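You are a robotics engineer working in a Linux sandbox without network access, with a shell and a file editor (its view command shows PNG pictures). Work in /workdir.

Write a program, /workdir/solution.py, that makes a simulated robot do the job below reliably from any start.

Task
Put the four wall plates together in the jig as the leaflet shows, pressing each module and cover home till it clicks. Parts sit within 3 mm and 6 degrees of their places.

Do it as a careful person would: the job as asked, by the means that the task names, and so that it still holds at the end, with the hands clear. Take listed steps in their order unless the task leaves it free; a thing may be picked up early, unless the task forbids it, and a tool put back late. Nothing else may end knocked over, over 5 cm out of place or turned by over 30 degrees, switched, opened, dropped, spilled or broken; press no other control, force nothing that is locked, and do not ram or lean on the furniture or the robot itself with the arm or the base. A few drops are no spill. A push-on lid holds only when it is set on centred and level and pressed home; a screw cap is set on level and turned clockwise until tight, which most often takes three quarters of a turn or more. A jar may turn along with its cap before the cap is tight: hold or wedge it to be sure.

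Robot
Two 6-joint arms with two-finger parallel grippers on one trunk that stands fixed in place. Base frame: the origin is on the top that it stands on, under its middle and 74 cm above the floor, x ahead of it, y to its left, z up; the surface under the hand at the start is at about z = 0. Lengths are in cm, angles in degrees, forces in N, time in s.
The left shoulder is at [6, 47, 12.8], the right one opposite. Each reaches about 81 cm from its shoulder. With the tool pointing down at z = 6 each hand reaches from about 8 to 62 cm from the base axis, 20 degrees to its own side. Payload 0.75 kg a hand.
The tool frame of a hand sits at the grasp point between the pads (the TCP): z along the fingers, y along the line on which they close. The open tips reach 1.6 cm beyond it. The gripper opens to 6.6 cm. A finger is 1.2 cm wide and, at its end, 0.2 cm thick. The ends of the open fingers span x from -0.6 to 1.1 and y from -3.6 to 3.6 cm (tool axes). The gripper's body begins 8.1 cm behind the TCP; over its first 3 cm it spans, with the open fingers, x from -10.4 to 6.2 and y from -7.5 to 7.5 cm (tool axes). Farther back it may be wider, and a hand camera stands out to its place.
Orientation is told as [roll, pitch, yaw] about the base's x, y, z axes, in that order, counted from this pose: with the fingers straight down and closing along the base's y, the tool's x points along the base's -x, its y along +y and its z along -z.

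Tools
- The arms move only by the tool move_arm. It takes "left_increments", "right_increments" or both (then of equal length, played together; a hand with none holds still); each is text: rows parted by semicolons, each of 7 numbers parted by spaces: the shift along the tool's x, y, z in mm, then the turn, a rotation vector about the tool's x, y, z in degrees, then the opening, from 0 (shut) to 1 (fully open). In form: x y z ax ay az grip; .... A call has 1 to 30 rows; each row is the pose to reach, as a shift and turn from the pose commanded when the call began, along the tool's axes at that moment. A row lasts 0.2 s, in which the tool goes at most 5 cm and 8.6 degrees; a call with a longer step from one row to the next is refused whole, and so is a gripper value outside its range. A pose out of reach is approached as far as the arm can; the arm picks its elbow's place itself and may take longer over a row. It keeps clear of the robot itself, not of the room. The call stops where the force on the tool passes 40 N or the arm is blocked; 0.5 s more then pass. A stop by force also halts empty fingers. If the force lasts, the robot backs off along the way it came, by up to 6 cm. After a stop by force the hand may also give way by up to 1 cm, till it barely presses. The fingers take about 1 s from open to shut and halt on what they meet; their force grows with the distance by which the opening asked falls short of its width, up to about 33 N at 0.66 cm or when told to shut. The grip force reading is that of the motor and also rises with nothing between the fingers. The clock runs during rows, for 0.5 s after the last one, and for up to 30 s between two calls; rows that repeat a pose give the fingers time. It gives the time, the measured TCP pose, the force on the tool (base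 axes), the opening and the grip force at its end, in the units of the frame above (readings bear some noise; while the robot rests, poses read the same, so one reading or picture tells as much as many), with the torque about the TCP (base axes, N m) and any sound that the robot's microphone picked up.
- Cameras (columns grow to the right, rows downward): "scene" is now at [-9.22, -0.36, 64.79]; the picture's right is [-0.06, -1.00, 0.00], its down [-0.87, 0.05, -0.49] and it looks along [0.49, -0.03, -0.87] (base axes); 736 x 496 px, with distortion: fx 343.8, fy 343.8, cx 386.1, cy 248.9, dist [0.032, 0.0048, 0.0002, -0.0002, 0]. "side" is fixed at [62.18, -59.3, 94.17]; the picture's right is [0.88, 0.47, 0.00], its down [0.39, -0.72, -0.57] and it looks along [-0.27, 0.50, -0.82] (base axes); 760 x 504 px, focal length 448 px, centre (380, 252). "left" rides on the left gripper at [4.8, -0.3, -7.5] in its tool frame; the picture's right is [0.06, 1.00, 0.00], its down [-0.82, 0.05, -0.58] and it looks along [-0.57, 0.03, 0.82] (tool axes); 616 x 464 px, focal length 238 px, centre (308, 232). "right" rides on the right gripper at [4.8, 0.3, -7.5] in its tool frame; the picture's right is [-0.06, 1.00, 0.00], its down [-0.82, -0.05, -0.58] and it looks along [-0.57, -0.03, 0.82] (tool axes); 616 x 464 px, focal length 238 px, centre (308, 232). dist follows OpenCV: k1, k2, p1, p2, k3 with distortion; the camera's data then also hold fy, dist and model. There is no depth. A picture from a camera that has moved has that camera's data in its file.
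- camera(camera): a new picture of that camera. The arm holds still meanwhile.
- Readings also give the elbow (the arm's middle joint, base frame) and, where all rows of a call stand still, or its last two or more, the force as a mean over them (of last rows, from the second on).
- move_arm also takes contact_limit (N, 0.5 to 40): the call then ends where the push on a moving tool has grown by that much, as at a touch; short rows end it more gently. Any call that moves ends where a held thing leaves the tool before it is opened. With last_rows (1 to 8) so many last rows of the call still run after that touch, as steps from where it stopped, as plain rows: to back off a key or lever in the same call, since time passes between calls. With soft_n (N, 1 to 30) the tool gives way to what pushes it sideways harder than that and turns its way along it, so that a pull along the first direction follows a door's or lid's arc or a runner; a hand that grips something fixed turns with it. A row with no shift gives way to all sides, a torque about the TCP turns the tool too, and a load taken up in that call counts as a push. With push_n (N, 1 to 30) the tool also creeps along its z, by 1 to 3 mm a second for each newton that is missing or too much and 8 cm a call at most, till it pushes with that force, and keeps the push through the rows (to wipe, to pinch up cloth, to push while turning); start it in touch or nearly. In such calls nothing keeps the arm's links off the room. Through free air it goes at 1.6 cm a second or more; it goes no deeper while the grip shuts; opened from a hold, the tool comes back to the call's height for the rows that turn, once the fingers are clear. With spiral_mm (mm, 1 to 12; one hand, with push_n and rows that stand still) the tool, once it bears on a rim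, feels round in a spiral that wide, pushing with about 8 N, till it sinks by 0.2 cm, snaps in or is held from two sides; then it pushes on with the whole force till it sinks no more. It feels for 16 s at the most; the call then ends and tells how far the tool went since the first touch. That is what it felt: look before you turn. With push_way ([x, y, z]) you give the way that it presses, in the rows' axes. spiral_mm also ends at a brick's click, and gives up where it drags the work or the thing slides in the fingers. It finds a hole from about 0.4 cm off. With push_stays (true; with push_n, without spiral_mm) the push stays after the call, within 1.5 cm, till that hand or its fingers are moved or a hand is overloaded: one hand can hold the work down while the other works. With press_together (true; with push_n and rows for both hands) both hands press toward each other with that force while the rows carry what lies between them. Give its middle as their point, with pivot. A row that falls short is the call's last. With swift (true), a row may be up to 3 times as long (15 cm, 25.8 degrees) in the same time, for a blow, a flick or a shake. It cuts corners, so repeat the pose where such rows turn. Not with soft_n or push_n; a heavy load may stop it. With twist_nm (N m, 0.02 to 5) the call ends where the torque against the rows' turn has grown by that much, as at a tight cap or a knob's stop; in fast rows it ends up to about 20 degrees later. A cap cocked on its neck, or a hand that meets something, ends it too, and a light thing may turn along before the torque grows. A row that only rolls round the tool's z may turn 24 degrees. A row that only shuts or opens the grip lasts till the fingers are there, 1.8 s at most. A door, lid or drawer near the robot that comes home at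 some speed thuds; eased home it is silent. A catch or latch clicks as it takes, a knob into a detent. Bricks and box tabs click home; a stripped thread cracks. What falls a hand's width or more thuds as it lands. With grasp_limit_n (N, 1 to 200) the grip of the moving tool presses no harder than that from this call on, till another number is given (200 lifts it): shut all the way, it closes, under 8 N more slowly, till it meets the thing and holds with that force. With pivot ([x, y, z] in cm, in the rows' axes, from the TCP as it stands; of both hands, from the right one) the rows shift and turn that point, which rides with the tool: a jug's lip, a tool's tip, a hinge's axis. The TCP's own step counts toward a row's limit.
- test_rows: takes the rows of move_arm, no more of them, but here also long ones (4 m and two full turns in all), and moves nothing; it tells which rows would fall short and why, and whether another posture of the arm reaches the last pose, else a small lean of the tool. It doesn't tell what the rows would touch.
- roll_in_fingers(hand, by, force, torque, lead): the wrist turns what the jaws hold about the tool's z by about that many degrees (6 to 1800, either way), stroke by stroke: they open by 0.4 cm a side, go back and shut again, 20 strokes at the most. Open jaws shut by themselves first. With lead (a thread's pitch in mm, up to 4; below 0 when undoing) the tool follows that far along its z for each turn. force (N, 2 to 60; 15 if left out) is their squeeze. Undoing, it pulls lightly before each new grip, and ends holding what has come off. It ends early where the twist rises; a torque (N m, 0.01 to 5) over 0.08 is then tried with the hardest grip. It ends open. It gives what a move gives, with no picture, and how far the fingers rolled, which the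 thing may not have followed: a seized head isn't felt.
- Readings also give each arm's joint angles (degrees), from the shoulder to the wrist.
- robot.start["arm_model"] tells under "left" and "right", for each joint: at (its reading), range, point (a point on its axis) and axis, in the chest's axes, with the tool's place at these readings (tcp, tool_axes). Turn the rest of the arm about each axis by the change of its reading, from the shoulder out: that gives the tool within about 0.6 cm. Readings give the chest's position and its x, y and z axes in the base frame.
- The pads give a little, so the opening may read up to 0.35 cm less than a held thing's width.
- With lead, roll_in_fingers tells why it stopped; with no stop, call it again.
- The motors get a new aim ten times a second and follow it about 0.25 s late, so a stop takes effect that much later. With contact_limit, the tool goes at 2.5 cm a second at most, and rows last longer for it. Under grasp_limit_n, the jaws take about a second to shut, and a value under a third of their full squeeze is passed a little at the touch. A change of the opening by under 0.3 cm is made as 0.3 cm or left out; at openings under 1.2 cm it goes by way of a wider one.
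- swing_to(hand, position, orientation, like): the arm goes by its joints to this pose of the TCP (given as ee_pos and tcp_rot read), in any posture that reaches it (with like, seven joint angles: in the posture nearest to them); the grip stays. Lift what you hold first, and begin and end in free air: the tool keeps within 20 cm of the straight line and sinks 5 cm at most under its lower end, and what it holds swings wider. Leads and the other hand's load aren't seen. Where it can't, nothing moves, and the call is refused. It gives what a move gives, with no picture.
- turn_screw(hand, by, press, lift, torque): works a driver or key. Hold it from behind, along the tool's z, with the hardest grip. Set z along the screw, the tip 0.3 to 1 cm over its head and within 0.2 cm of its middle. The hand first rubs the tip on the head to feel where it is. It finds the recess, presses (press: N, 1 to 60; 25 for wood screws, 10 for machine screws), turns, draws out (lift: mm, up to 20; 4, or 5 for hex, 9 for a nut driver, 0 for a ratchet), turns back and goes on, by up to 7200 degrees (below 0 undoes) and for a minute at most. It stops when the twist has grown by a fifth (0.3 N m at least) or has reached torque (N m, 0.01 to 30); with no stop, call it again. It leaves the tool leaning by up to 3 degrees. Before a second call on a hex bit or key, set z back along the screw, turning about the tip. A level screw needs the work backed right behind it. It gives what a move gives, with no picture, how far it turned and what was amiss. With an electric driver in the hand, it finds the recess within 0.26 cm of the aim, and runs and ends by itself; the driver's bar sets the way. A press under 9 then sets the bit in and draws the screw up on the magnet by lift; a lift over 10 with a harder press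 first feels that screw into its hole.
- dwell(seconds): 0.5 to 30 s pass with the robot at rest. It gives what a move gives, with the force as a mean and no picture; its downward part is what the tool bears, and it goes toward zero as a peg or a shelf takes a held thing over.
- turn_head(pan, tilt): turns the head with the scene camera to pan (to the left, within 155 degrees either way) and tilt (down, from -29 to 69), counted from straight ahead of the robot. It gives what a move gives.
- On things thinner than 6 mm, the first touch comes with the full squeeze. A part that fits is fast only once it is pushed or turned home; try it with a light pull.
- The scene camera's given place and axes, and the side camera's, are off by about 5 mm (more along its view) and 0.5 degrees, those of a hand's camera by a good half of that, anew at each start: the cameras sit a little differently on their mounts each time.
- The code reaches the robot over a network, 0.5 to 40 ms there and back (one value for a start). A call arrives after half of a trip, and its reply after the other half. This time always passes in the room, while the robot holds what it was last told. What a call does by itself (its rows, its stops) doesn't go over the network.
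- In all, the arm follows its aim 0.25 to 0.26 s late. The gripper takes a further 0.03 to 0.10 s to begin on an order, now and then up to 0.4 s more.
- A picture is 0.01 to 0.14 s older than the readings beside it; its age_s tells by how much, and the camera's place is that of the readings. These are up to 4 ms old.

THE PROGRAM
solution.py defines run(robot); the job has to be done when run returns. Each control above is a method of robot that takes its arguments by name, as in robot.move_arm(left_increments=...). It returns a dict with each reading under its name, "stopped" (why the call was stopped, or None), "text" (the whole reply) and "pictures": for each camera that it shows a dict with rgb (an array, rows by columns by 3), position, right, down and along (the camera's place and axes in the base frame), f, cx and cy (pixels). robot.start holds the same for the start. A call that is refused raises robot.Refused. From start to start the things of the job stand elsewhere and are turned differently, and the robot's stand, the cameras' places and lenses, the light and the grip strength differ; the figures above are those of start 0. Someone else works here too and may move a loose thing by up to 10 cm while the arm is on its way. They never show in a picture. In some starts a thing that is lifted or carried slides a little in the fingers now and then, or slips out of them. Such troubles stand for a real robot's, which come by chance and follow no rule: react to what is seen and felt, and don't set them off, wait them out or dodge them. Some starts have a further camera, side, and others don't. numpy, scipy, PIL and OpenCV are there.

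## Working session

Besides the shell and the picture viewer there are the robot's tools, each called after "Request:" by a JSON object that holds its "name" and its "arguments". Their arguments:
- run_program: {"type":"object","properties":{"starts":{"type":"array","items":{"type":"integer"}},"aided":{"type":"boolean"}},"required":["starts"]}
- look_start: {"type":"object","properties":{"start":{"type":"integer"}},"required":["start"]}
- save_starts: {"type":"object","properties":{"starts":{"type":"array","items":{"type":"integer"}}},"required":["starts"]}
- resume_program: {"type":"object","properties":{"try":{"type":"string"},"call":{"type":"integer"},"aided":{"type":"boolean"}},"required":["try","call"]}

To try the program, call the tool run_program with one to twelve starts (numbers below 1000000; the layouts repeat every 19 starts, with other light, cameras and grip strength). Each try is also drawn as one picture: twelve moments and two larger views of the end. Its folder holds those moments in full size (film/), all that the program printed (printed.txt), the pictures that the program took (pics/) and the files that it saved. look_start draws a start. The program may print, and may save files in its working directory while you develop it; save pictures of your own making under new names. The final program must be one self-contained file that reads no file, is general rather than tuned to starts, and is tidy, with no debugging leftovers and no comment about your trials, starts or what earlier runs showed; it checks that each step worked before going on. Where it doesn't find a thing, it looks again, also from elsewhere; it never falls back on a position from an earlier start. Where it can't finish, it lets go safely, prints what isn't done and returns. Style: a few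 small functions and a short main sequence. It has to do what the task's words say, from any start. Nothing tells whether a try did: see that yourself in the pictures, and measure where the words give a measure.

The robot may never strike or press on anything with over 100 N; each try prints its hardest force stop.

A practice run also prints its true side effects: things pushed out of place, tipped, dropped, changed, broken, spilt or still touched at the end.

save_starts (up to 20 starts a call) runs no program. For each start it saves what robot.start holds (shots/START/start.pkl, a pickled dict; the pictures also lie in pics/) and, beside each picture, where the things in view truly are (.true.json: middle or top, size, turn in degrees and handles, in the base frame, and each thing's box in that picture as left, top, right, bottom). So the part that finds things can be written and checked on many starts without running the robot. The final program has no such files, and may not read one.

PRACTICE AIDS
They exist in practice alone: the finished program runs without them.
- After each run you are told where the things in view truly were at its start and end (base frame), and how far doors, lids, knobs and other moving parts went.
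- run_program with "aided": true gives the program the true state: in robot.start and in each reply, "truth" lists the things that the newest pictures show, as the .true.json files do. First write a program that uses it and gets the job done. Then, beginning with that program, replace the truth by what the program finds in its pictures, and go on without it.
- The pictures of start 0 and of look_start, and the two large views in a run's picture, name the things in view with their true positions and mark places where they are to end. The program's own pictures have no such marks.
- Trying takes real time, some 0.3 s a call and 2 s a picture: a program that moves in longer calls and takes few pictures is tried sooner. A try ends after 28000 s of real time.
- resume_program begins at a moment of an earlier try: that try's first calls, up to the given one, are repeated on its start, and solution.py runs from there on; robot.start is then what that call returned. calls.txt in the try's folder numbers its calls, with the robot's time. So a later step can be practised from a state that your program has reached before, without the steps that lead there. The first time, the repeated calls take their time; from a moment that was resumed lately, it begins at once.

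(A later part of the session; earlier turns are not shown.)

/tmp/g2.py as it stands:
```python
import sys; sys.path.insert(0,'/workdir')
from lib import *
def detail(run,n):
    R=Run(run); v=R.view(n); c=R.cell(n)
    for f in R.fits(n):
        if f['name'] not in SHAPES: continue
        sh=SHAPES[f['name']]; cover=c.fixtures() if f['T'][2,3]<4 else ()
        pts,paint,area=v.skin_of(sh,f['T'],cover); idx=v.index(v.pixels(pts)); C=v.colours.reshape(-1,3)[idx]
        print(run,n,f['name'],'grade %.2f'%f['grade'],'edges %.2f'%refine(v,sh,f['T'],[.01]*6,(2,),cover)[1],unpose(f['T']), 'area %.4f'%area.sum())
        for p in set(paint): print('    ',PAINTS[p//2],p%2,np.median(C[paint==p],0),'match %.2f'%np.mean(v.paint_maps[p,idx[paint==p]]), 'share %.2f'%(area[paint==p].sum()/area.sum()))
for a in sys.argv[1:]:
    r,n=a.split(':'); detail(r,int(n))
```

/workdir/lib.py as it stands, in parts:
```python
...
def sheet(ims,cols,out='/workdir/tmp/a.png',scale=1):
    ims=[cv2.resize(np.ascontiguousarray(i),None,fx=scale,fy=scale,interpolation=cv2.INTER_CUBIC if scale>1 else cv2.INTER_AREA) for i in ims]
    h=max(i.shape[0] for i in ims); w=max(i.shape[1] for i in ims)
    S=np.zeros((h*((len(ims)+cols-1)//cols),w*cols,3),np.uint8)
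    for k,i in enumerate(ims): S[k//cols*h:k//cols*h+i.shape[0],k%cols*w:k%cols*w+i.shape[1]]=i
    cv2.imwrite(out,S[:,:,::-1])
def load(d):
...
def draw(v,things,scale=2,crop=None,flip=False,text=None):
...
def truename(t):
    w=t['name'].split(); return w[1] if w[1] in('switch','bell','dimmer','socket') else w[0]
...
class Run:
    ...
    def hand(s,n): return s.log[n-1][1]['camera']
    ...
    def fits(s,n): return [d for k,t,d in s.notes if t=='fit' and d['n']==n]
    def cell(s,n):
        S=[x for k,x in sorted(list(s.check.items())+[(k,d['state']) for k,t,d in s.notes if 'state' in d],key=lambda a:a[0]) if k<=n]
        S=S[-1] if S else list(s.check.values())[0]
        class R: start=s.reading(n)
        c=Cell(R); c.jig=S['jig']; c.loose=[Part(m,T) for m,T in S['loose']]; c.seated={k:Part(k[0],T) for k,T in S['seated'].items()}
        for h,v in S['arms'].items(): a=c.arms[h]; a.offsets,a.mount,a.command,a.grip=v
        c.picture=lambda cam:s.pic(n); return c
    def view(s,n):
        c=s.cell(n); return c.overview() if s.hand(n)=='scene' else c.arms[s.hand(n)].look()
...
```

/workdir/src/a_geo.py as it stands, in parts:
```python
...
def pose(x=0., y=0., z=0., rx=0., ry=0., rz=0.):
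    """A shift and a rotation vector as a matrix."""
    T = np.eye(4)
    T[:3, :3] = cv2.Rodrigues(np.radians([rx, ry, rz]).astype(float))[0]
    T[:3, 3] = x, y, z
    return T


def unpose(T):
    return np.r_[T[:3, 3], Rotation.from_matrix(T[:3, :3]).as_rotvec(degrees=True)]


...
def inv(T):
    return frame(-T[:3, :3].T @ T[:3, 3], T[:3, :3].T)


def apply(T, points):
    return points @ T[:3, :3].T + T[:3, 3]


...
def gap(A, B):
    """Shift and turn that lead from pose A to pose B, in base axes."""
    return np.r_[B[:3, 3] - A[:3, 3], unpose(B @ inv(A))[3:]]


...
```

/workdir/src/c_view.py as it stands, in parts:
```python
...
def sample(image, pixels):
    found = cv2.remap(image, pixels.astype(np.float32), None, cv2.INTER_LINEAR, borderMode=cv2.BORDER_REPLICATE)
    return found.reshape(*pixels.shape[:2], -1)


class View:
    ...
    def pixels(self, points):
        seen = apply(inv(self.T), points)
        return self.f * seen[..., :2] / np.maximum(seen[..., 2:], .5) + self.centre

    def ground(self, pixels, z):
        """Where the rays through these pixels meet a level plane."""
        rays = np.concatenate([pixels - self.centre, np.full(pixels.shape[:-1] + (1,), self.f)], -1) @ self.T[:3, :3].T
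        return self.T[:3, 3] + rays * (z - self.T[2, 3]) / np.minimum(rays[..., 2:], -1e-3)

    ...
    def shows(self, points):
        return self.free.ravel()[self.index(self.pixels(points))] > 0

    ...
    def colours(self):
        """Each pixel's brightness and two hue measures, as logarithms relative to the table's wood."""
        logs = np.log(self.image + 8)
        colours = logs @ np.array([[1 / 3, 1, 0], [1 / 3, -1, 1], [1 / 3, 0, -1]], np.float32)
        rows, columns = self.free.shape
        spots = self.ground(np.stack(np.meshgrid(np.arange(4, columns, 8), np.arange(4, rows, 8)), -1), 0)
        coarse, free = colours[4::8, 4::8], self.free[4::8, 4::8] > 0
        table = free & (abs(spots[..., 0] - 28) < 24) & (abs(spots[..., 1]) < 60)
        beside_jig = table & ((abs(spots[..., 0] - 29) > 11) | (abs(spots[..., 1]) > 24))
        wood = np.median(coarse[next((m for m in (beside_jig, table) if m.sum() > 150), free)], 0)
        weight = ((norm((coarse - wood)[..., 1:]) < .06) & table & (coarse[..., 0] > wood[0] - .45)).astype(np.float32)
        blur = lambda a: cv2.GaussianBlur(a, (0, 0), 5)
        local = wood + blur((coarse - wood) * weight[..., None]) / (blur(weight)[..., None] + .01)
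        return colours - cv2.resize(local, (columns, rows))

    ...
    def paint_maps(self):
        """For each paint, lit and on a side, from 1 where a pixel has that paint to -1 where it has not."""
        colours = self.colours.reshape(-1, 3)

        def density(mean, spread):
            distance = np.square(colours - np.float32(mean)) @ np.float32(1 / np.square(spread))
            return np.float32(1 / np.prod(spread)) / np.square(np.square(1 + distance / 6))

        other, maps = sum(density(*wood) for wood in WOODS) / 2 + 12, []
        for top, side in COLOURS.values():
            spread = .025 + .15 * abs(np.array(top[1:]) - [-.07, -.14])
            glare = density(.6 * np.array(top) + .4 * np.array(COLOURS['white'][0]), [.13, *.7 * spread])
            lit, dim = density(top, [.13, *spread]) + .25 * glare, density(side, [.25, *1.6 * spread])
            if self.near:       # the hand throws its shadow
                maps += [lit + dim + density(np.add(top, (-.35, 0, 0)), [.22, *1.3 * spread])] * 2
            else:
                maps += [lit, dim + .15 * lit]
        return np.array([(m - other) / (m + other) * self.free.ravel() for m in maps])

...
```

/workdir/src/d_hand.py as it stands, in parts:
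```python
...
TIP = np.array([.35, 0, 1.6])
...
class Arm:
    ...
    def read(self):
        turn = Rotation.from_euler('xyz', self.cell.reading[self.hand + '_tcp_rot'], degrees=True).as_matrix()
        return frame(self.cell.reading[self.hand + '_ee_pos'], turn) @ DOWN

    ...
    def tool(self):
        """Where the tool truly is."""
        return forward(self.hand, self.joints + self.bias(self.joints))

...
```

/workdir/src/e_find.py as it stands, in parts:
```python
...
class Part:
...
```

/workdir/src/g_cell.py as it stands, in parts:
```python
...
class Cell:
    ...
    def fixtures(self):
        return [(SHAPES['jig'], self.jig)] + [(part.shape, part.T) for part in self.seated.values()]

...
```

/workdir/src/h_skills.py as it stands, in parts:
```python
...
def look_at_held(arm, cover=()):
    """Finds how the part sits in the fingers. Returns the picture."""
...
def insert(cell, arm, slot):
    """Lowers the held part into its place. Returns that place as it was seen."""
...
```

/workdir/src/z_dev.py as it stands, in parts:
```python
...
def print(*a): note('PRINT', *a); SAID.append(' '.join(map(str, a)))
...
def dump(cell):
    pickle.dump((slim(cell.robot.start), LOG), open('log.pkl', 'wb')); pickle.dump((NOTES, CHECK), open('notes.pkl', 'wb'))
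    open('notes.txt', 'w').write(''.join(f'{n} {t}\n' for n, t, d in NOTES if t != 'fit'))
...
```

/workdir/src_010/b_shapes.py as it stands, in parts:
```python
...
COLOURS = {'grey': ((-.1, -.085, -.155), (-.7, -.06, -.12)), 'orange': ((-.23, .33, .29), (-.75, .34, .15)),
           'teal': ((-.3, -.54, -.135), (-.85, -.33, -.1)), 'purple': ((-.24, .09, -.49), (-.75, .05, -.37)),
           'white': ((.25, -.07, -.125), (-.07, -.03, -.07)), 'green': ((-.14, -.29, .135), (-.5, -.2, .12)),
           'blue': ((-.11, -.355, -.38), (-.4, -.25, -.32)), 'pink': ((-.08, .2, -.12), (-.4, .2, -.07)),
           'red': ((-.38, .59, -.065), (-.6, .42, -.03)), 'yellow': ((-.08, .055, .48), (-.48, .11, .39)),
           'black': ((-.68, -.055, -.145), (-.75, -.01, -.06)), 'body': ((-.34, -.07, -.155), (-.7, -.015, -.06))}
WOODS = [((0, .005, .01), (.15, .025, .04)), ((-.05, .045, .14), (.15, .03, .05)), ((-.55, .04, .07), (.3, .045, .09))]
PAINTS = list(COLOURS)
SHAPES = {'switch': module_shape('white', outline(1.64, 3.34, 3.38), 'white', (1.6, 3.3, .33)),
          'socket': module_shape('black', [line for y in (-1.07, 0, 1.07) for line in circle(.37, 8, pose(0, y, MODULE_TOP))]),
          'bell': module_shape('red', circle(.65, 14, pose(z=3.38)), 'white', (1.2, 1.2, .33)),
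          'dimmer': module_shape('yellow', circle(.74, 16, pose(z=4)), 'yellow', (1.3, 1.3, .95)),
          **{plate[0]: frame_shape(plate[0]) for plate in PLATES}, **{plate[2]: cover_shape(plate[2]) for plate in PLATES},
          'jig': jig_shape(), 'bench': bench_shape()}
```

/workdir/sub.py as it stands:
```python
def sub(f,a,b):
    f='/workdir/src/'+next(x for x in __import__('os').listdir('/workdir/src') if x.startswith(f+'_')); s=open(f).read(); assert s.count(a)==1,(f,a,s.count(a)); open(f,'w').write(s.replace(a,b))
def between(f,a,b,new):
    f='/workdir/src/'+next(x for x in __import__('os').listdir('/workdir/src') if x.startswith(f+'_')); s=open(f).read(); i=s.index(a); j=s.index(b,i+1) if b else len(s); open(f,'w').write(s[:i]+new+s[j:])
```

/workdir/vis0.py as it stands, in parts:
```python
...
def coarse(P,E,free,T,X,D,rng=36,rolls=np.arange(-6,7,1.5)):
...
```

View /workdir/tmp/e.png

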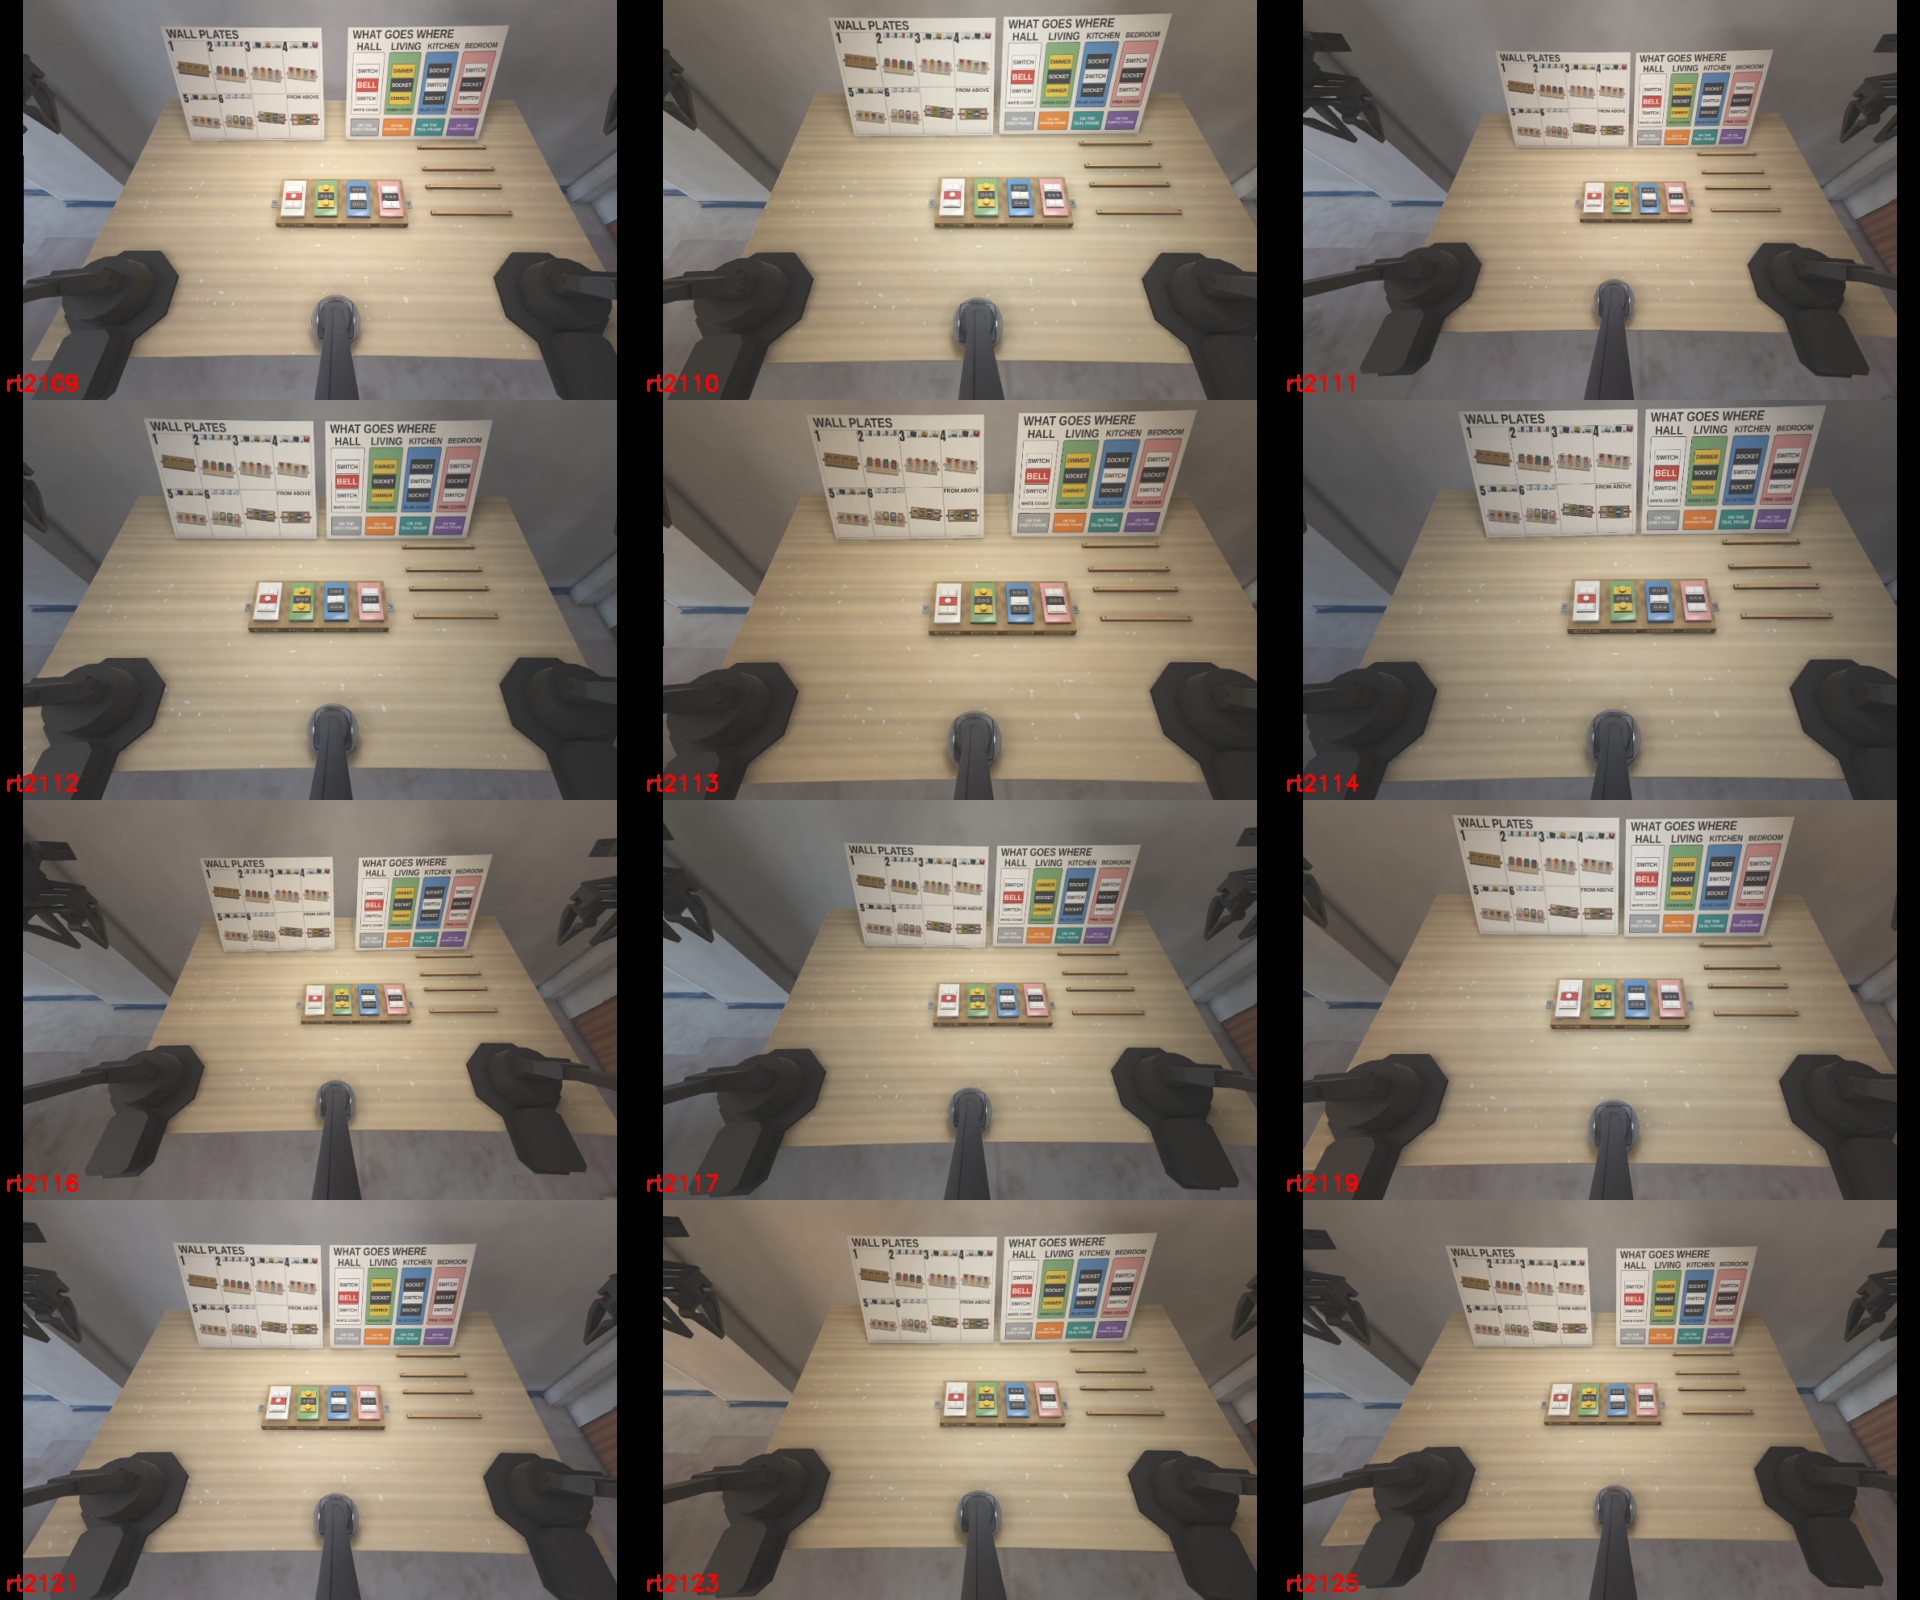

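```bash
cd /workdir && python3 /tmp/g2.py 011_2110:106 011_2110:115 011_2119:739 011_2119:745 | awk '/^011/{n[$2]++} n[$2]<=1 && /^011/{p=1} /^011/&&n[$2]>1{p=0} p'; python3 - <<'E'
import sys; sys.path.insert(0,'/workdir')
from lib import *
ims=[]
for r,n in (('011_2110',106),('011_2110',115),('011_2119',739),('011_2119',745)):
    R=Run(r); v=R.view(n); f=R.fits(n)[0]; ims.append(draw(v,[(SHAPES[f['name']],f['T'])],1,None,True,f'{r} {n}'))
sheet(ims,2)
E
```

```text
011_2110 106 teal grade 0.66 edges 0.95 [31.66 27.32 -0.08 -0.22 -0.02 -4.72] area 0.2504
     teal 0 [ 0.33 -0.55 -0.05] match -0.53 share 0.61
     teal 1 [-0.19 -0.18 -0.02] match -0.13 share 0.39
011_2110 115 teal grade 0.98 edges 0.96 [31.67 27.31 -0.07 -0.13 -0.08 -4.7 ] area 0.2457
     teal 0 [ 0.24 -0.54 -0.07] match -0.13 share 0.61
     teal 1 [-0.31 -0.18 -0.04] match 0.21 share 0.39
011_2119 739 white grade 1.00 edges 0.83 [ 46.06 -30.43   1.1    0.58   0.43  -1.64] area 0.2215
     white 0 [ 0.31 -0.05 -0.11] match 0.52 share 0.83
     white 1 [ 0.04 -0.   -0.03] match 0.04 share 0.17
011_2119 745 white grade 0.43 edges 0.57 [ 46.58 -30.55   4.44   0.66   1.1   -1.84] area 0.3387
     white 0 [ 0.21 -0.05 -0.09] match 0.45 share 0.70
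     white 1 [ 0.03 -0.   -0.02] match -0.12 share 0.30
```

View /workdir/tmp/a.png

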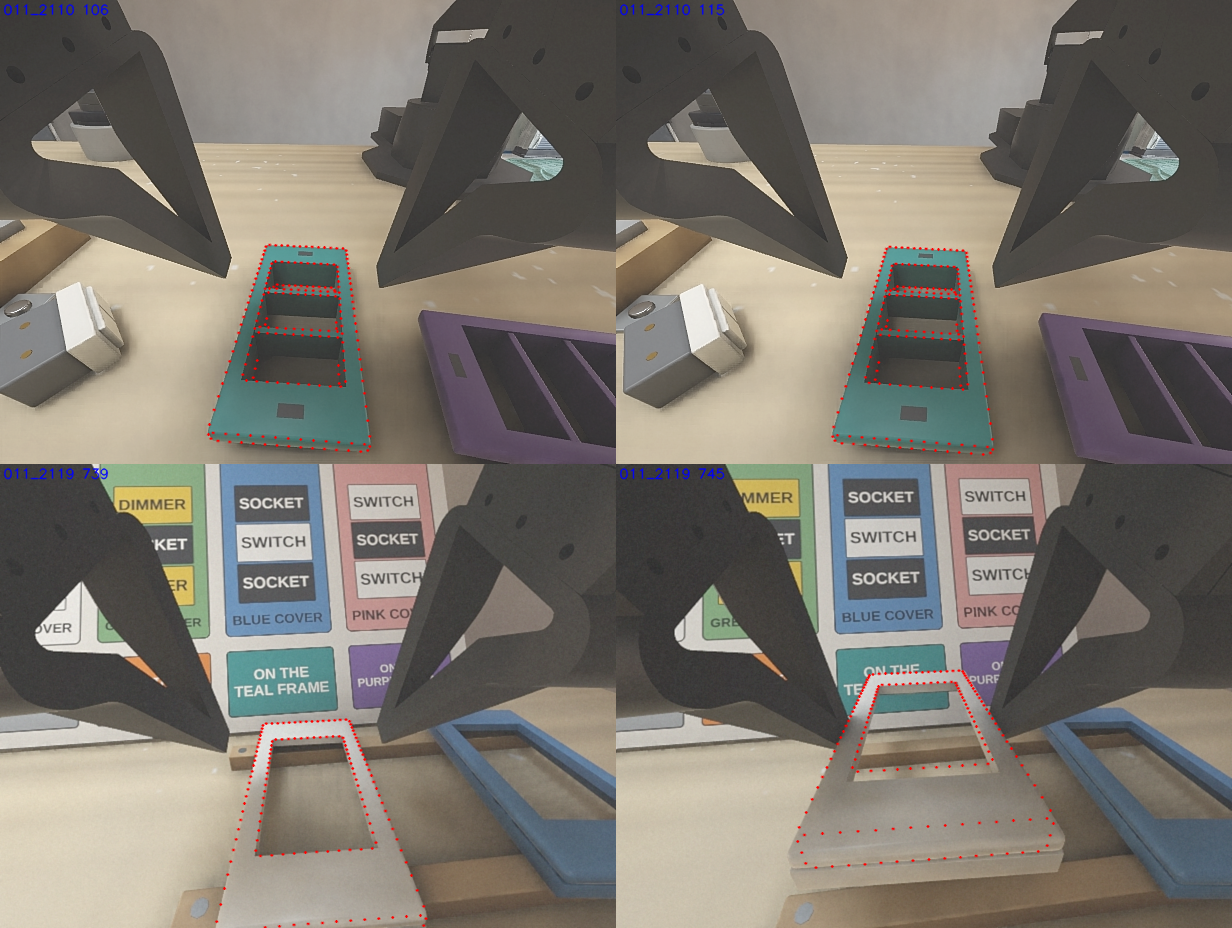

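```bash
cd /workdir && cat > /tmp/w1.py <<'E'
import sys; sys.path.insert(0,'/workdir')
from lib import *
def parts(self):
    logs = np.log(self.image + 8)
    colours = logs @ np.array([[1 / 3, 1, 0], [1 / 3, -1, 1], [1 / 3, 0, -1]], np.float32)
    rows, columns = self.free.shape
    spots = self.ground(np.stack(np.meshgrid(np.arange(4, columns, 8), np.arange(4, rows, 8)), -1), 0)
    return colours[4::8, 4::8], self.free[4::8, 4::8] > 0, spots.astype(np.float32)
D={}
for r in sys.argv[2:]:
    R=Run(r); ns=[n for n in R.files if n>38 and R.hand(n)!='scene'][::2]+[n for n in R.files if n>38 and R.hand(n)=='scene'][:1]
    for n in ns:
        v=R.view(n); D[r,n]=(R.hand(n),*parts(v),[(f['name'],f['T']) for f in R.fits(n)[:1]])
pickle.dump(D,open(sys.argv[1],'wb'))
E
python3 /tmp/w1.py /tmp/wa.pkl 011_2110 011_2119 011_2113 011_2112 011_2123 010_1914 & python3 /tmp/w1.py /tmp/wb.pkl 011_2109 011_2111 011_2114 011_2116 011_2117 010_1907; wait
cat > /tmp/w2.py <<'E'
import pickle,numpy as np,collections
np.set_printoptions(precision=2,suppress=True,linewidth=200)
norm=lambda v:np.linalg.norm(v,axis=-1)
D={**pickle.load(open('/tmp/wa.pkl','rb')),**pickle.load(open('/tmp/wb.pkl','rb'))}
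def old(coarse,free,spots):
    table = free & (abs(spots[..., 0] - 28) < 24) & (abs(spots[..., 1]) < 60)
    beside_jig = table & ((abs(spots[..., 0] - 29) > 11) | (abs(spots[..., 1]) > 24))
    return np.median(coarse[next((m for m in (beside_jig, table) if m.sum() > 150), free)], 0)
def report(f):
    W=collections.defaultdict(list)
    for (r,n),(h,c,fr,s,_) in D.items(): W[r,h].append((n,f(c,fr,s)))
    for k,v in W.items():
        A=np.array([a for _,a in v]); m=np.median(A,0); d=abs(A-m); bad=[(n,(a-m).round(2).tolist()) for n,a in v if abs(a-m)[0]>.5 or norm((a-m)[1:])>.07]
        print(k,len(A),m,'p90',np.percentile(d,90,0),'bad',len(bad),[(n,['%.2f'%x for x in a]) for n,a in bad[:2]])
if __name__=='__main__': report(old)
E
python3 /tmp/w2.py | sed "s/'//g"
```

```text
(011_2110, left) 31 [5.14 0.09 0.17] p90 [0.35 0.02 0.03] bad 2 [(115, [-0.66, 0.01, -0.09]), (129, [-0.51, 0.03, -0.00])]
(011_2110, right) 56 [5.06 0.12 0.21] p90 [0.28 0.02 0.02] bad 0 []
(011_2110, scene) 1 [5.06 0.04 0.15] p90 [0. 0. 0.] bad 0 []
(011_2119, left) 29 [5.03 0.07 0.14] p90 [0.2  0.02 0.02] bad 0 []
(011_2119, right) 52 [4.97 0.07 0.15] p90 [0.28 0.02 0.02] bad 0 []
(011_2119, scene) 1 [5.   0.08 0.15] p90 [0. 0. 0.] bad 0 []
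(011_2113, left) 32 [4.92 0.05 0.18] p90 [0.17 0.02 0.02] bad 0 []
(011_2113, right) 51 [4.88 0.03 0.16] p90 [0.21 0.01 0.02] bad 0 []
(011_2113, scene) 1 [4.95 0.13 0.21] p90 [0. 0. 0.] bad 0 []
(011_2112, left) 55 [5.   0.1  0.18] p90 [0.22 0.   0.01] bad 0 []
(011_2112, right) 27 [4.97 0.08 0.16] p90 [0.18 0.01 0.01] bad 0 []
(011_2112, scene) 1 [4.98 0.12 0.17] p90 [0. 0. 0.] bad 0 []
(011_2123, left) 35 [5.12 0.08 0.19] p90 [0.25 0.03 0.02] bad 0 []
(011_2123, right) 50 [4.94 0.13 0.22] p90 [0.24 0.02 0.02] bad 0 []
(011_2123, scene) 1 [5.02 0.11 0.2 ] p90 [0. 0. 0.] bad 0 []
(010_1914, left) 29 [5.26 0.1  0.17] p90 [0.29 0.03 0.03] bad 0 []
(010_1914, right) 24 [5.02 0.11 0.17] p90 [0.2  0.02 0.03] bad 0 []
(010_1914, scene) 1 [5.33 0.1  0.17] p90 [0. 0. 0.] bad 0 []
(011_2109, left) 37 [5.14 0.09 0.17] p90 [0.26 0.01 0.01] bad 0 []
(011_2109, right) 45 [5.01 0.14 0.17] p90 [0.24 0.01 0.01] bad 0 []
(011_2109, scene) 1 [5.19 0.07 0.15] p90 [0. 0. 0.] bad 0 []
(011_2111, left) 31 [5.03 0.1  0.17] p90 [0.36 0.01 0.01] bad 0 []
(011_2111, right) 51 [4.92 0.07 0.21] p90 [0.27 0.01 0.01] bad 0 []
(011_2111, scene) 1 [5.03 0.1  0.16] p90 [0. 0. 0.] bad 0 []
(011_2114, left) 34 [4.89 0.08 0.16] p90 [0.2  0.   0.01] bad 0 []
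(011_2114, right) 46 [4.9  0.07 0.15] p90 [0.3  0.01 0.01] bad 0 []
(011_2114, scene) 1 [5.02 0.14 0.19] p90 [0. 0. 0.] bad 0 []
(011_2116, left) 33 [4.96 0.09 0.19] p90 [0.21 0.01 0.01] bad 0 []
(011_2116, right) 51 [4.85 0.09 0.17] p90 [0.25 0.01 0.01] bad 0 []
(011_2116, scene) 1 [5.03 0.09 0.19] p90 [0. 0. 0.] bad 0 []
(011_2117, left) 36 [4.98 0.06 0.17] p90 [0.19 0.01 0.01] bad 0 []
(011_2117, right) 44 [4.87 0.08 0.18] p90 [0.23 0.01 0.01] bad 0 []
(011_2117, scene) 1 [4.94 0.09 0.19] p90 [0. 0. 0.] bad 0 []
(010_1907, left) 40 [5.17 0.1  0.18] p90 [0.24 0.02 0.02] bad 0 []
(010_1907, right) 44 [4.96 0.1  0.17] p90 [0.31 0.03 0.03] bad 0 []
(010_1907, scene) 1 [5.12 0.1  0.15] p90 [0. 0. 0.] bad 0 []
```

```bash
cd /workdir && cat > /tmp/h1.py <<'E'
# replays all in-hand looks; prints grades and the scatter of the grasp within one grip
import sys,os; sys.path.insert(0,'/workdir')
from lib import *
import lib
if os.environ.get('OLD'):
    for f in sorted(glob.glob('/workdir/src_011/[a-y]_*.py')): exec(compile(open(f).read(),f,'exec'),lib.__dict__)
out=[]
for r in sys.argv[2:]:
    R=Run(r); grips=[]; 
    for n,t,d in R.notes:
        if t.startswith('  width 0.0'): grips.append([n])
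        if t.startswith('held') or t.startswith('SETBACK in look_at_held'): grips[-1].append(n)
    for n0,*ns in grips:
        if not ns: continue
        name=R.fits(ns[0])[0]['name']
        if sys.argv[1]!='all' and name not in sys.argv[1].split(','): continue
        hand=R.hand(ns[0]); k=max(k for k in R.files if k<n0); T0=[f for f in R.fits(k) if f['name']==name][0]['T']
        grasp=inv(T0)@R.cell(n0).arms[hand].tool; G=[]; gr=[]
        for n in ns:
            c=R.cell(n); arm=c.arms[hand]; arm.held=lib.Part(name,T0); arm.grasp=grasp
            try: lib.look_at_held(arm,c.fixtures() if R.fits(n)[0]['T'][2,3]<3 and abs(R.fits(n)[0]['T'][0,3]-30)<4 and len(R.fits(n))==1 else ())
            except lib.Setback: pass
            grasp=arm.grasp; G.append(unpose(inv(arm.held.T)@arm.tool@pose(*TIP))); G[-1][3:]=gap(pose(0,0,0,*G[0][3:]) if len(G)==1 else first,grasp)[3:] if len(G)>1 else 0; first=grasp if len(G)==1 else first; gr.append(arm.held.grade)
        G=np.array(G); sp=np.ptp(G,axis=0); out.append((name,min(gr),norm(sp[:3]),norm(sp[3:])))
        if min(gr)<.9 or norm(sp[:3])>.2 or norm(sp[3:])>3: print(r,ns,name,np.array(gr),sp)
for name in sorted(set(o[0] for o in out)):
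    A=np.array([o[1:] for o in out if o[0]==name]); print(name,len(A),'grade',np.percentile(A[:,0],[0,10,50]),'shift',np.percentile(A[:,1],[50,90,100]),'turn',np.percentile(A[:,2],[50,90,100]))
E
cp -r src src_011; python3 - <<'E'
from sub import *
sub('c',"""        wood = np.median(coarse[next((m for m in (beside_jig, table) if m.sum() > 150), free)], 0)
""","""        woody = (norm(coarse[..., 1:] - WOOD_HUE) < .11) & (coarse[..., 0] > np.percentile(coarse[..., 0], 90) - .9)
        wood = np.median(coarse[next((m for m in (beside_jig & woody, table & woody) if m.sum() > 150), free)], 0)
""")
sub('b',"PAINTS = list(COLOURS)","WOOD_HUE = .09, .18\nPAINTS = list(COLOURS)")
sub('c',"""            if self.near:       # the hand throws its shadow
                maps += [lit + dim + density(np.add(top, (-.35, 0, 0)), [.22, *1.3 * spread])] * 2
""","""            if self.near:       # the hand throws its shadow, into which the wood may shine
                maps += [lit + dim + sum(density(np.add(top, shade), [.22, *1.3 * spread]) for shade in ((-.35, 0, 0), (-.4, .05, .09)))] * 2
""")
E
RUNS="011_2119 011_2123 010_1914 010_1907 011_2110"; (OLD=1 python3 /tmp/h1.py white,switch $RUNS > /tmp/o1 & python3 /tmp/h1.py white,switch $RUNS > /tmp/o2; wait); cat /tmp/o1; echo; cat /tmp/o2
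```

```text
011_2119 [191, 194, 196, 199] switch [1.52 1.19 1.08 0.83] [0.03 0.02 0.01 0.16 2.94 0.14]
011_2119 [358, 360, 362, 365] switch [1.32 1.32 1.42 1.49] [0.04 0.01 0.11 0.27 3.14 0.16]
011_2119 [460, 463] switch [1.68 1.79] [0.06 0.02 0.19 0.21 6.54 0.2 ]
011_2119 [475, 477, 479, 483] switch [1.53 0.91 0.84 0.7 ] [0.02 0.01 0.04 0.12 4.21 0.05]
011_2119 [563, 566, 568, 570] switch [1.55 1.04 1.08 0.95] [0.03 0.   0.12 0.31 3.66 0.09]
011_2119 [721, 723, 725, 728] switch [1.46 1.13 1.27 1.1 ] [0.01 0.01 0.05 0.04 4.86 0.15]
011_2119 [745, 749] white [0.53 1.34] [0.02 0.   0.   0.09 0.07 0.09]
011_2123 [781, 784] switch [1.74 1.61] [0.05 0.   0.06 0.02 3.38 0.08]
010_1914 [209, 211, 213, 218] switch [1.64 1.12 1.06 0.84] [0.02 0.01 0.03 0.19 2.78 0.19]
010_1914 [558, 560, 562] switch [1.35 0.93 0.74] [0.03 0.08 0.13 0.04 1.37 0.14]
010_1907 [219, 223] switch [1.67 1.59] [0.13 0.01 0.07 0.15 4.82 0.08]
010_1907 [356, 360] switch [1.73 1.66] [0.04 0.04 0.01 0.21 3.01 0.23]
010_1907 [373, 375, 377, 382] switch [1.62 1.56 1.63 1.62] [0.03 0.01 0.15 0.16 3.38 0.12]
010_1907 [515, 518] switch [1.7 1.7] [0.02 0.01 0.01 0.15 3.27 0.15]
010_1907 [635, 638, 640, 645] switch [1.46 1.09 1.02 0.91] [0.02 0.01 0.05 0.23 3.14 0.24]
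010_1907 [761, 763] switch [1.7 1.7] [0.26 0.   0.07 0.19 0.18 0.16]
010_1907 [801, 804] white [0.84 1.36] [0.31 0.02 0.71 0.16 2.36 0.31]
011_2110 [705, 708, 710, 712] switch [1.37 1.12 0.99 0.8 ] [0.04 0.01 0.05 0.05 2.67 0.33]
switch 50 grade [0.7  0.9  1.43] shift [0.06 0.15 0.27] turn [1.8  3.42 6.54]
white 8 grade [0.53 0.75 1.54] shift [0.04 0.3  0.78] turn [0.42 1.13 2.38]

011_2119 [191, 194, 196, 199] switch [1.55 1.41 1.43 1.29] [0.05 0.02 0.06 0.62 3.55 0.1 ]
011_2119 [337, 339] switch [1.73 1.49] [0.16 0.04 0.08 0.   4.1  0.07]
011_2119 [358, 360, 362, 365] switch [1.52 1.52 1.56 1.59] [0.04 0.01 0.1  0.3  3.16 0.19]
011_2119 [460, 463] switch [1.67 1.78] [0.06 0.02 0.19 0.21 6.54 0.2 ]
011_2119 [563, 566, 568, 570] switch [1.59 1.31 1.33 1.36] [0.03 0.   0.12 0.31 3.66 0.09]
011_2123 [364, 367] switch [1.75 1.63] [0.07 0.01 0.05 0.22 3.14 0.19]
011_2123 [781, 784] switch [1.75 1.63] [0.05 0.   0.06 0.02 3.38 0.08]
010_1907 [219, 223] switch [1.67 1.67] [0.14 0.01 0.07 0.16 4.85 0.07]
010_1907 [356, 360] switch [1.75 1.66] [0.04 0.04 0.01 0.21 3.01 0.23]
010_1907 [373, 375, 377, 382] switch [1.63 1.63 1.66 1.65] [0.01 0.01 0.11 0.19 3.41 0.13]
010_1907 [515, 518] switch [1.71 1.71] [0.02 0.01 0.01 0.15 3.27 0.15]
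010_1907 [635, 638, 640, 645] switch [1.49 1.37 1.3  1.32] [0.02 0.01 0.05 0.23 3.14 0.24]
010_1907 [761, 763] switch [1.7  1.75] [0.26 0.   0.07 0.19 0.18 0.16]
010_1907 [801, 804] white [1.15 1.49] [0.31 0.02 0.71 0.16 2.36 0.31]
switch 50 grade [1.24 1.3  1.56] shift [0.06 0.15 0.27] turn [1.88 3.44 6.54]
white 8 grade [0.98 1.1  1.62] shift [0.04 0.3  0.78] turn [0.38 1.13 2.38]
```

```bash
cd /workdir && cat > /tmp/h2.py <<'E'
import sys; sys.path.insert(0,'/workdir')
from lib import *
ims=[]
for a in sys.argv[1:]:
    r,ns=a.split(':'); ns=[int(n) for n in ns.split(',')]; R=Run(r); n0=max(n for n,t,d in R.notes if t.startswith('  width 0.0') and n<ns[0])
    name=R.fits(ns[0])[0]['name']; hand=R.hand(ns[0]); k=max(k for k in R.files if k<n0); T0=[f for f in R.fits(k) if f['name']==name][0]['T']; grasp=inv(T0)@R.cell(n0).arms[hand].tool
    for n in ns:
        c=R.cell(n); arm=c.arms[hand]; arm.held=Part(name,T0); arm.grasp=grasp; E=arm.tool@inv(grasp); v=look_at_held(arm); grasp=arm.grasp
        print(r,n,'moved',gap(E,arm.held.T),'truth',[(t['centre']) for t in R.log[n-1][2]['truth'] if truename(t)==name and norm(arm.held.middle-t['centre'])<3],arm.held.middle)
        ims.append(draw(v,[(arm.held.shape,E,(0,0,255)),(arm.held.shape,arm.held.T)],2,(128,20,488,300),True,f'{r} {n} %.2f'%arm.held.grade))
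sheet(ims,2)
E
python3 /tmp/h2.py 011_2119:745,749 010_1907:801,804
```

```text
011_2119 745 moved [ 0.59 -0.01 -0.18 -0.12 -0.21 -0.41] truth [[46.5, -30.6, 5.2]] [ 46.7  -30.49   4.93]
011_2119 749 moved [-0.01 -0.02 -0.   -0.09 -0.07 -0.09] truth [[43.6, 5.9, 3.0]] [42.92  6.58  2.82]
010_1907 801 moved [-0.02  0.05  0.01 -0.01 -0.04  0.13] truth [[46.3, -35.8, 5.3]] [ 46.52 -35.64   5.29]
010_1907 804 moved [-0.02  0.6  -0.49 -2.36  0.28 -0.2 ] truth [[42.4, 11.4, 5.1]] [42.81 11.98  5.15]
```

View /workdir/tmp/a.png

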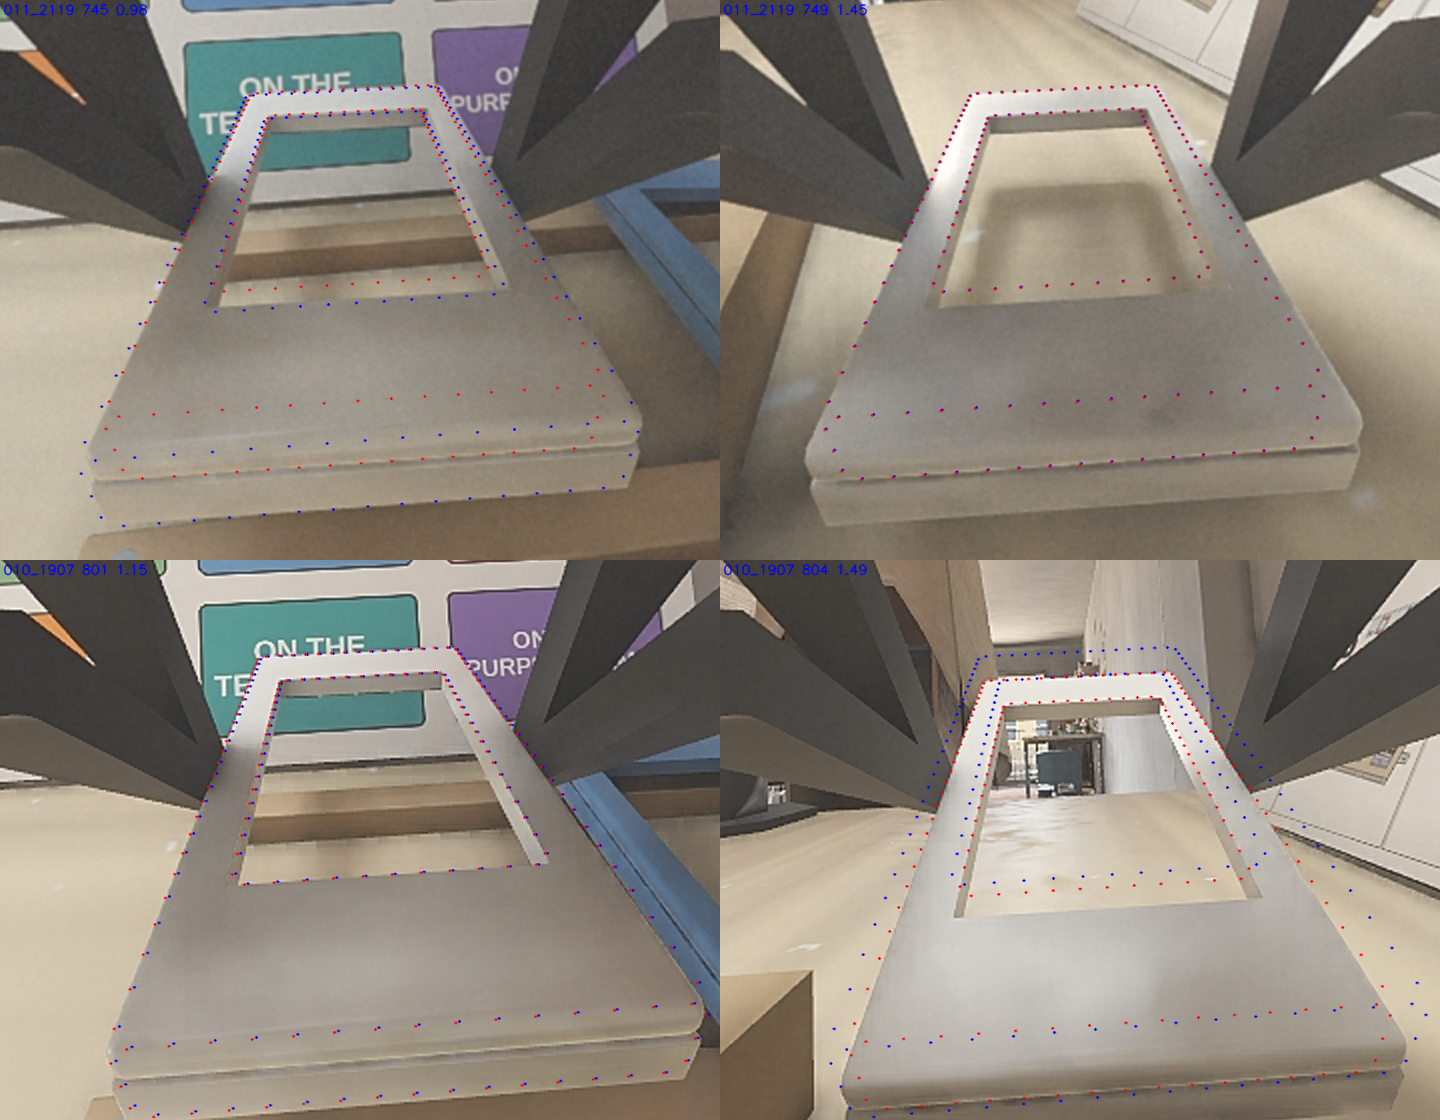

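```bash
cd /workdir && cat > /tmp/gr.py <<'E'
import sys; sys.path.insert(0,'/workdir')
from lib import *
zs=np.arange(-.3,1.5,.03); P=[];Q=[]
for r in ('011_2109','011_2111','011_2112','011_2113','011_2114'):
    R=Run(r)
    for n,t,d in R.notes:
        if t.startswith('held') and t.split()[1] in('green','blue','pink'):
            f=R.fits(n)[0]; v=R.view(n); T=f['T']; eye=(inv(T)@v.T)[:3,3]; s=np.sign(eye[0])
            if abs(eye[0])>7.5 and f['grade']>1.5:
                pts=np.array([[[s*10.93/2,y,z] for y in np.linspace(-2,2,20)] for z in zs]); P.append(np.log(sample(v.image,v.pixels(apply(T,pts))).mean((1,2))))
            if f['grade']>1.5:
                pts=np.array([[[-s*7.02/2,y,z] for y in np.linspace(-1.5,1.5,20)] for z in zs]); Q.append(sample(v.image,v.pixels(apply(T,pts))).mean(1))
print(len(P),len(Q)); P=np.array(P); P-=P.mean(1,keepdims=True); Q=norm(np.diff(np.array(Q),axis=1))
print(' '.join('%.2f:%.2f'%(z,p) for z,p in zip(zs,np.median(P,0)))); print(' '.join('%.2f:%.0f'%(z+.015,p) for z,p in zip(zs,np.median(Q,0))))
E
python3 /tmp/gr.py
```

```text
0 64Traceback (most recent call last):
  File "/tmp/gr.py", line 13, in <module>
    print(len(P),len(Q)); P=np.array(P); P-=P.mean(1,keepdims=True); Q=norm(np.diff(np.array(Q),axis=1))
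                                            ~~~~~~^^^^^^^^^^^^^^^^^
    rcount = _count_reduce_items(arr, axis, keepdims=keepdims, where=where)
    items *= arr.shape[mu.normalize_axis_index(ax, arr.ndim)]
                       ~~~~~~~~~~~~~~~~~~~~~~~^^^^^^^^^^^^^^
numpy.exceptions.AxisError: axis 1 is out of bounds for array of dimension 1
```

```bash
cd /workdir && sed -i 's/abs(eye\[0\])>7.5/abs(eye[0])>6.5/; s/for r in (.*/for r in [d[-13:].replace("start","") for d in glob.glob("runs\/01[01]_*")]:/' /tmp/gr.py && python3 /tmp/gr.py
```

```text
6 291
-0.30:0.09 -0.27:0.09 -0.24:0.11 -0.21:0.13 -0.18:0.16 -0.15:0.17 -0.12:0.17 -0.09:0.16 -0.06:0.13 -0.03:0.11 -0.00:0.08 0.03:-0.00 0.06:-0.02 0.09:-0.04 0.12:-0.05 0.15:-0.06 0.18:-0.07 0.21:-0.08 0.24:-0.08 0.27:-0.09 0.30:-0.09 0.33:-0.10 0.36:-0.10 0.39:-0.11 0.42:-0.11 0.45:-0.11 0.48:-0.09 0.51:-0.08 0.54:-0.07 0.57:-0.06 0.60:-0.03 0.63:0.01 0.66:-0.00 0.69:-0.02 0.72:-0.04 0.75:-0.06 0.78:-0.07 0.81:-0.08 0.84:-0.07 0.87:-0.07 0.90:-0.06 0.93:-0.06 0.96:-0.05 0.99:-0.05 1.02:-0.04 1.05:-0.03 1.08:-0.03 1.11:-0.03 1.14:-0.02 1.17:-0.02 1.20:-0.01 1.23:0.02 1.26:0.02 1.29:0.01 1.32:0.00 1.35:0.00 1.38:0.01 1.41:0.01 1.44:0.01 1.47:0.01 1.50:0.02
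-0.28:1 -0.26:1 -0.23:1 -0.20:1 -0.17:1 -0.14:1 -0.11:1 -0.08:1 -0.05:1 -0.02:1 0.01:1 0.04:1 0.07:1 0.10:1 0.13:1 0.16:1 0.19:1 0.22:1 0.25:1 0.28:1 0.31:1 0.34:1 0.37:1 0.40:1 0.43:1 0.46:1 0.49:1 0.52:1 0.55:1 0.58:1 0.61:2 0.64:3 0.67:5 0.70:7 0.73:7 0.76:7 0.79:5 0.82:3 0.85:2 0.88:1 0.91:1 0.94:1 0.97:0 1.00:0 1.03:0 1.06:1 1.09:1 1.12:2 1.15:5 1.18:9 1.21:14 1.24:16 1.27:14 1.30:9 1.33:5 1.36:2 1.39:1 1.42:1 1.45:0 1.48:0
```

```bash
cd /workdir && cat > /tmp/gr2.py <<'E'
import sys; sys.path.insert(0,'/workdir')
from lib import *
zs=np.arange(-.15,1.35,.04)
for r,n in (('010_1907',801),('011_2119',739),('010_1907',795)):
    R=Run(r); f=R.fits(n)[0]; v=R.view(n); T=f['T']; eye=(inv(T)@v.T)[:3,3]; s=np.sign(eye[0])
    pts=np.array([[[s*10.93/2,y,z] for y in np.linspace(-2,2,20)] for z in zs]); P=sample(v.image,v.pixels(apply(T,pts))).mean((1,2))
    print(eye,' '.join('%.2f:%.0f'%(z,p) for z,p in zip(zs,P)))
# long sides, from neighbours seen in close looks
A=[]
for d in glob.glob('runs/011_*')[:6]:
    R=Run('/workdir/'+d); 
    for n,t,f in R.notes:
        if t=='fit' and f['name'] in('green','blue','pink') and f['grade']>1.7:
            eye=(inv(f['T'])@f['cam'])[:3,3]
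            if abs(eye[1])-3>.7*eye[2] and norm(eye)<17:
                v=R.view(f['n']); pts=apply(f['T'],np.array([[[x,np.sign(eye[1])*5.95/2,z] for x in np.linspace(-4,4,20)] for z in zs]))
                if v.shows(pts).all(): p=np.log(sample(v.image,v.pixels(pts)).mean((1,2))); A.append(p-p[10:-8].mean())
print(len(A),' '.join('%.2f:%.2f'%(z,p) for z,p in zip(zs,np.median(A,0))))
E
python3 /tmp/gr2.py
```

```text
[-8.23  0.55  6.13] -0.15:81 -0.11:80 -0.07:79 -0.03:87 0.01:117 0.05:136 0.09:135 0.13:132 0.17:131 0.21:130 0.25:128 0.29:127 0.33:126 0.37:126 0.41:125 0.45:124 0.49:123 0.53:123 0.57:122 0.61:122 0.65:125 0.69:125 0.73:117 0.77:110 0.81:118 0.85:139 0.89:135 0.93:128 0.97:125 1.01:126 1.05:130 1.09:134 1.13:134 1.17:134 1.21:134 1.25:133 1.29:133 1.33:132
[-8.86  0.31  9.73] -0.15:139 -0.11:139 -0.07:139 -0.03:139 0.01:139 0.05:139 0.09:139 0.13:139 0.17:139 0.21:139 0.25:139 0.29:139 0.33:139 0.37:139 0.41:139 0.45:139 0.49:139 0.53:139 0.57:139 0.61:139 0.65:139 0.69:139 0.73:139 0.77:139 0.81:139 0.85:141 0.89:143 0.93:146 0.97:148 1.01:149 1.05:150 1.09:152 1.13:153 1.17:154 1.21:155 1.25:155 1.29:155 1.33:155
[-8.21  0.61  9.81] -0.15:151 -0.11:151 -0.07:151 -0.03:151 0.01:151 0.05:151 0.09:151 0.13:151 0.17:151 0.21:151 0.25:151 0.29:151 0.33:151 0.37:151 0.41:151 0.45:151 0.49:150 0.53:150 0.57:150 0.61:150 0.65:150 0.69:150 0.73:150 0.77:150 0.81:150 0.85:150 0.89:150 0.93:150 0.97:150 1.01:150 1.05:150 1.09:150 1.13:150 1.17:150 1.21:150 1.25:150 1.29:150 1.33:150
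numpy/_core/fromnumeric.py:3860: RuntimeWarning: Mean of empty slice.
  return _methods._mean(a, axis=axis, dtype=dtype,
numpy/_core/_methods.py:144: RuntimeWarning: invalid value encountered in scalar divide
  ret = ret.dtype.type(ret / rcount)
Traceback (most recent call last):
  File "/tmp/gr2.py", line 18, in <module>
    print(len(A),' '.join('%.2f:%.2f'%(z,p) for z,p in zip(zs,np.median(A,0))))
                                                       ~~~^^^^^^^^^^^^^^^^^^^
TypeError: 'numpy.float64' object is not iterable
```

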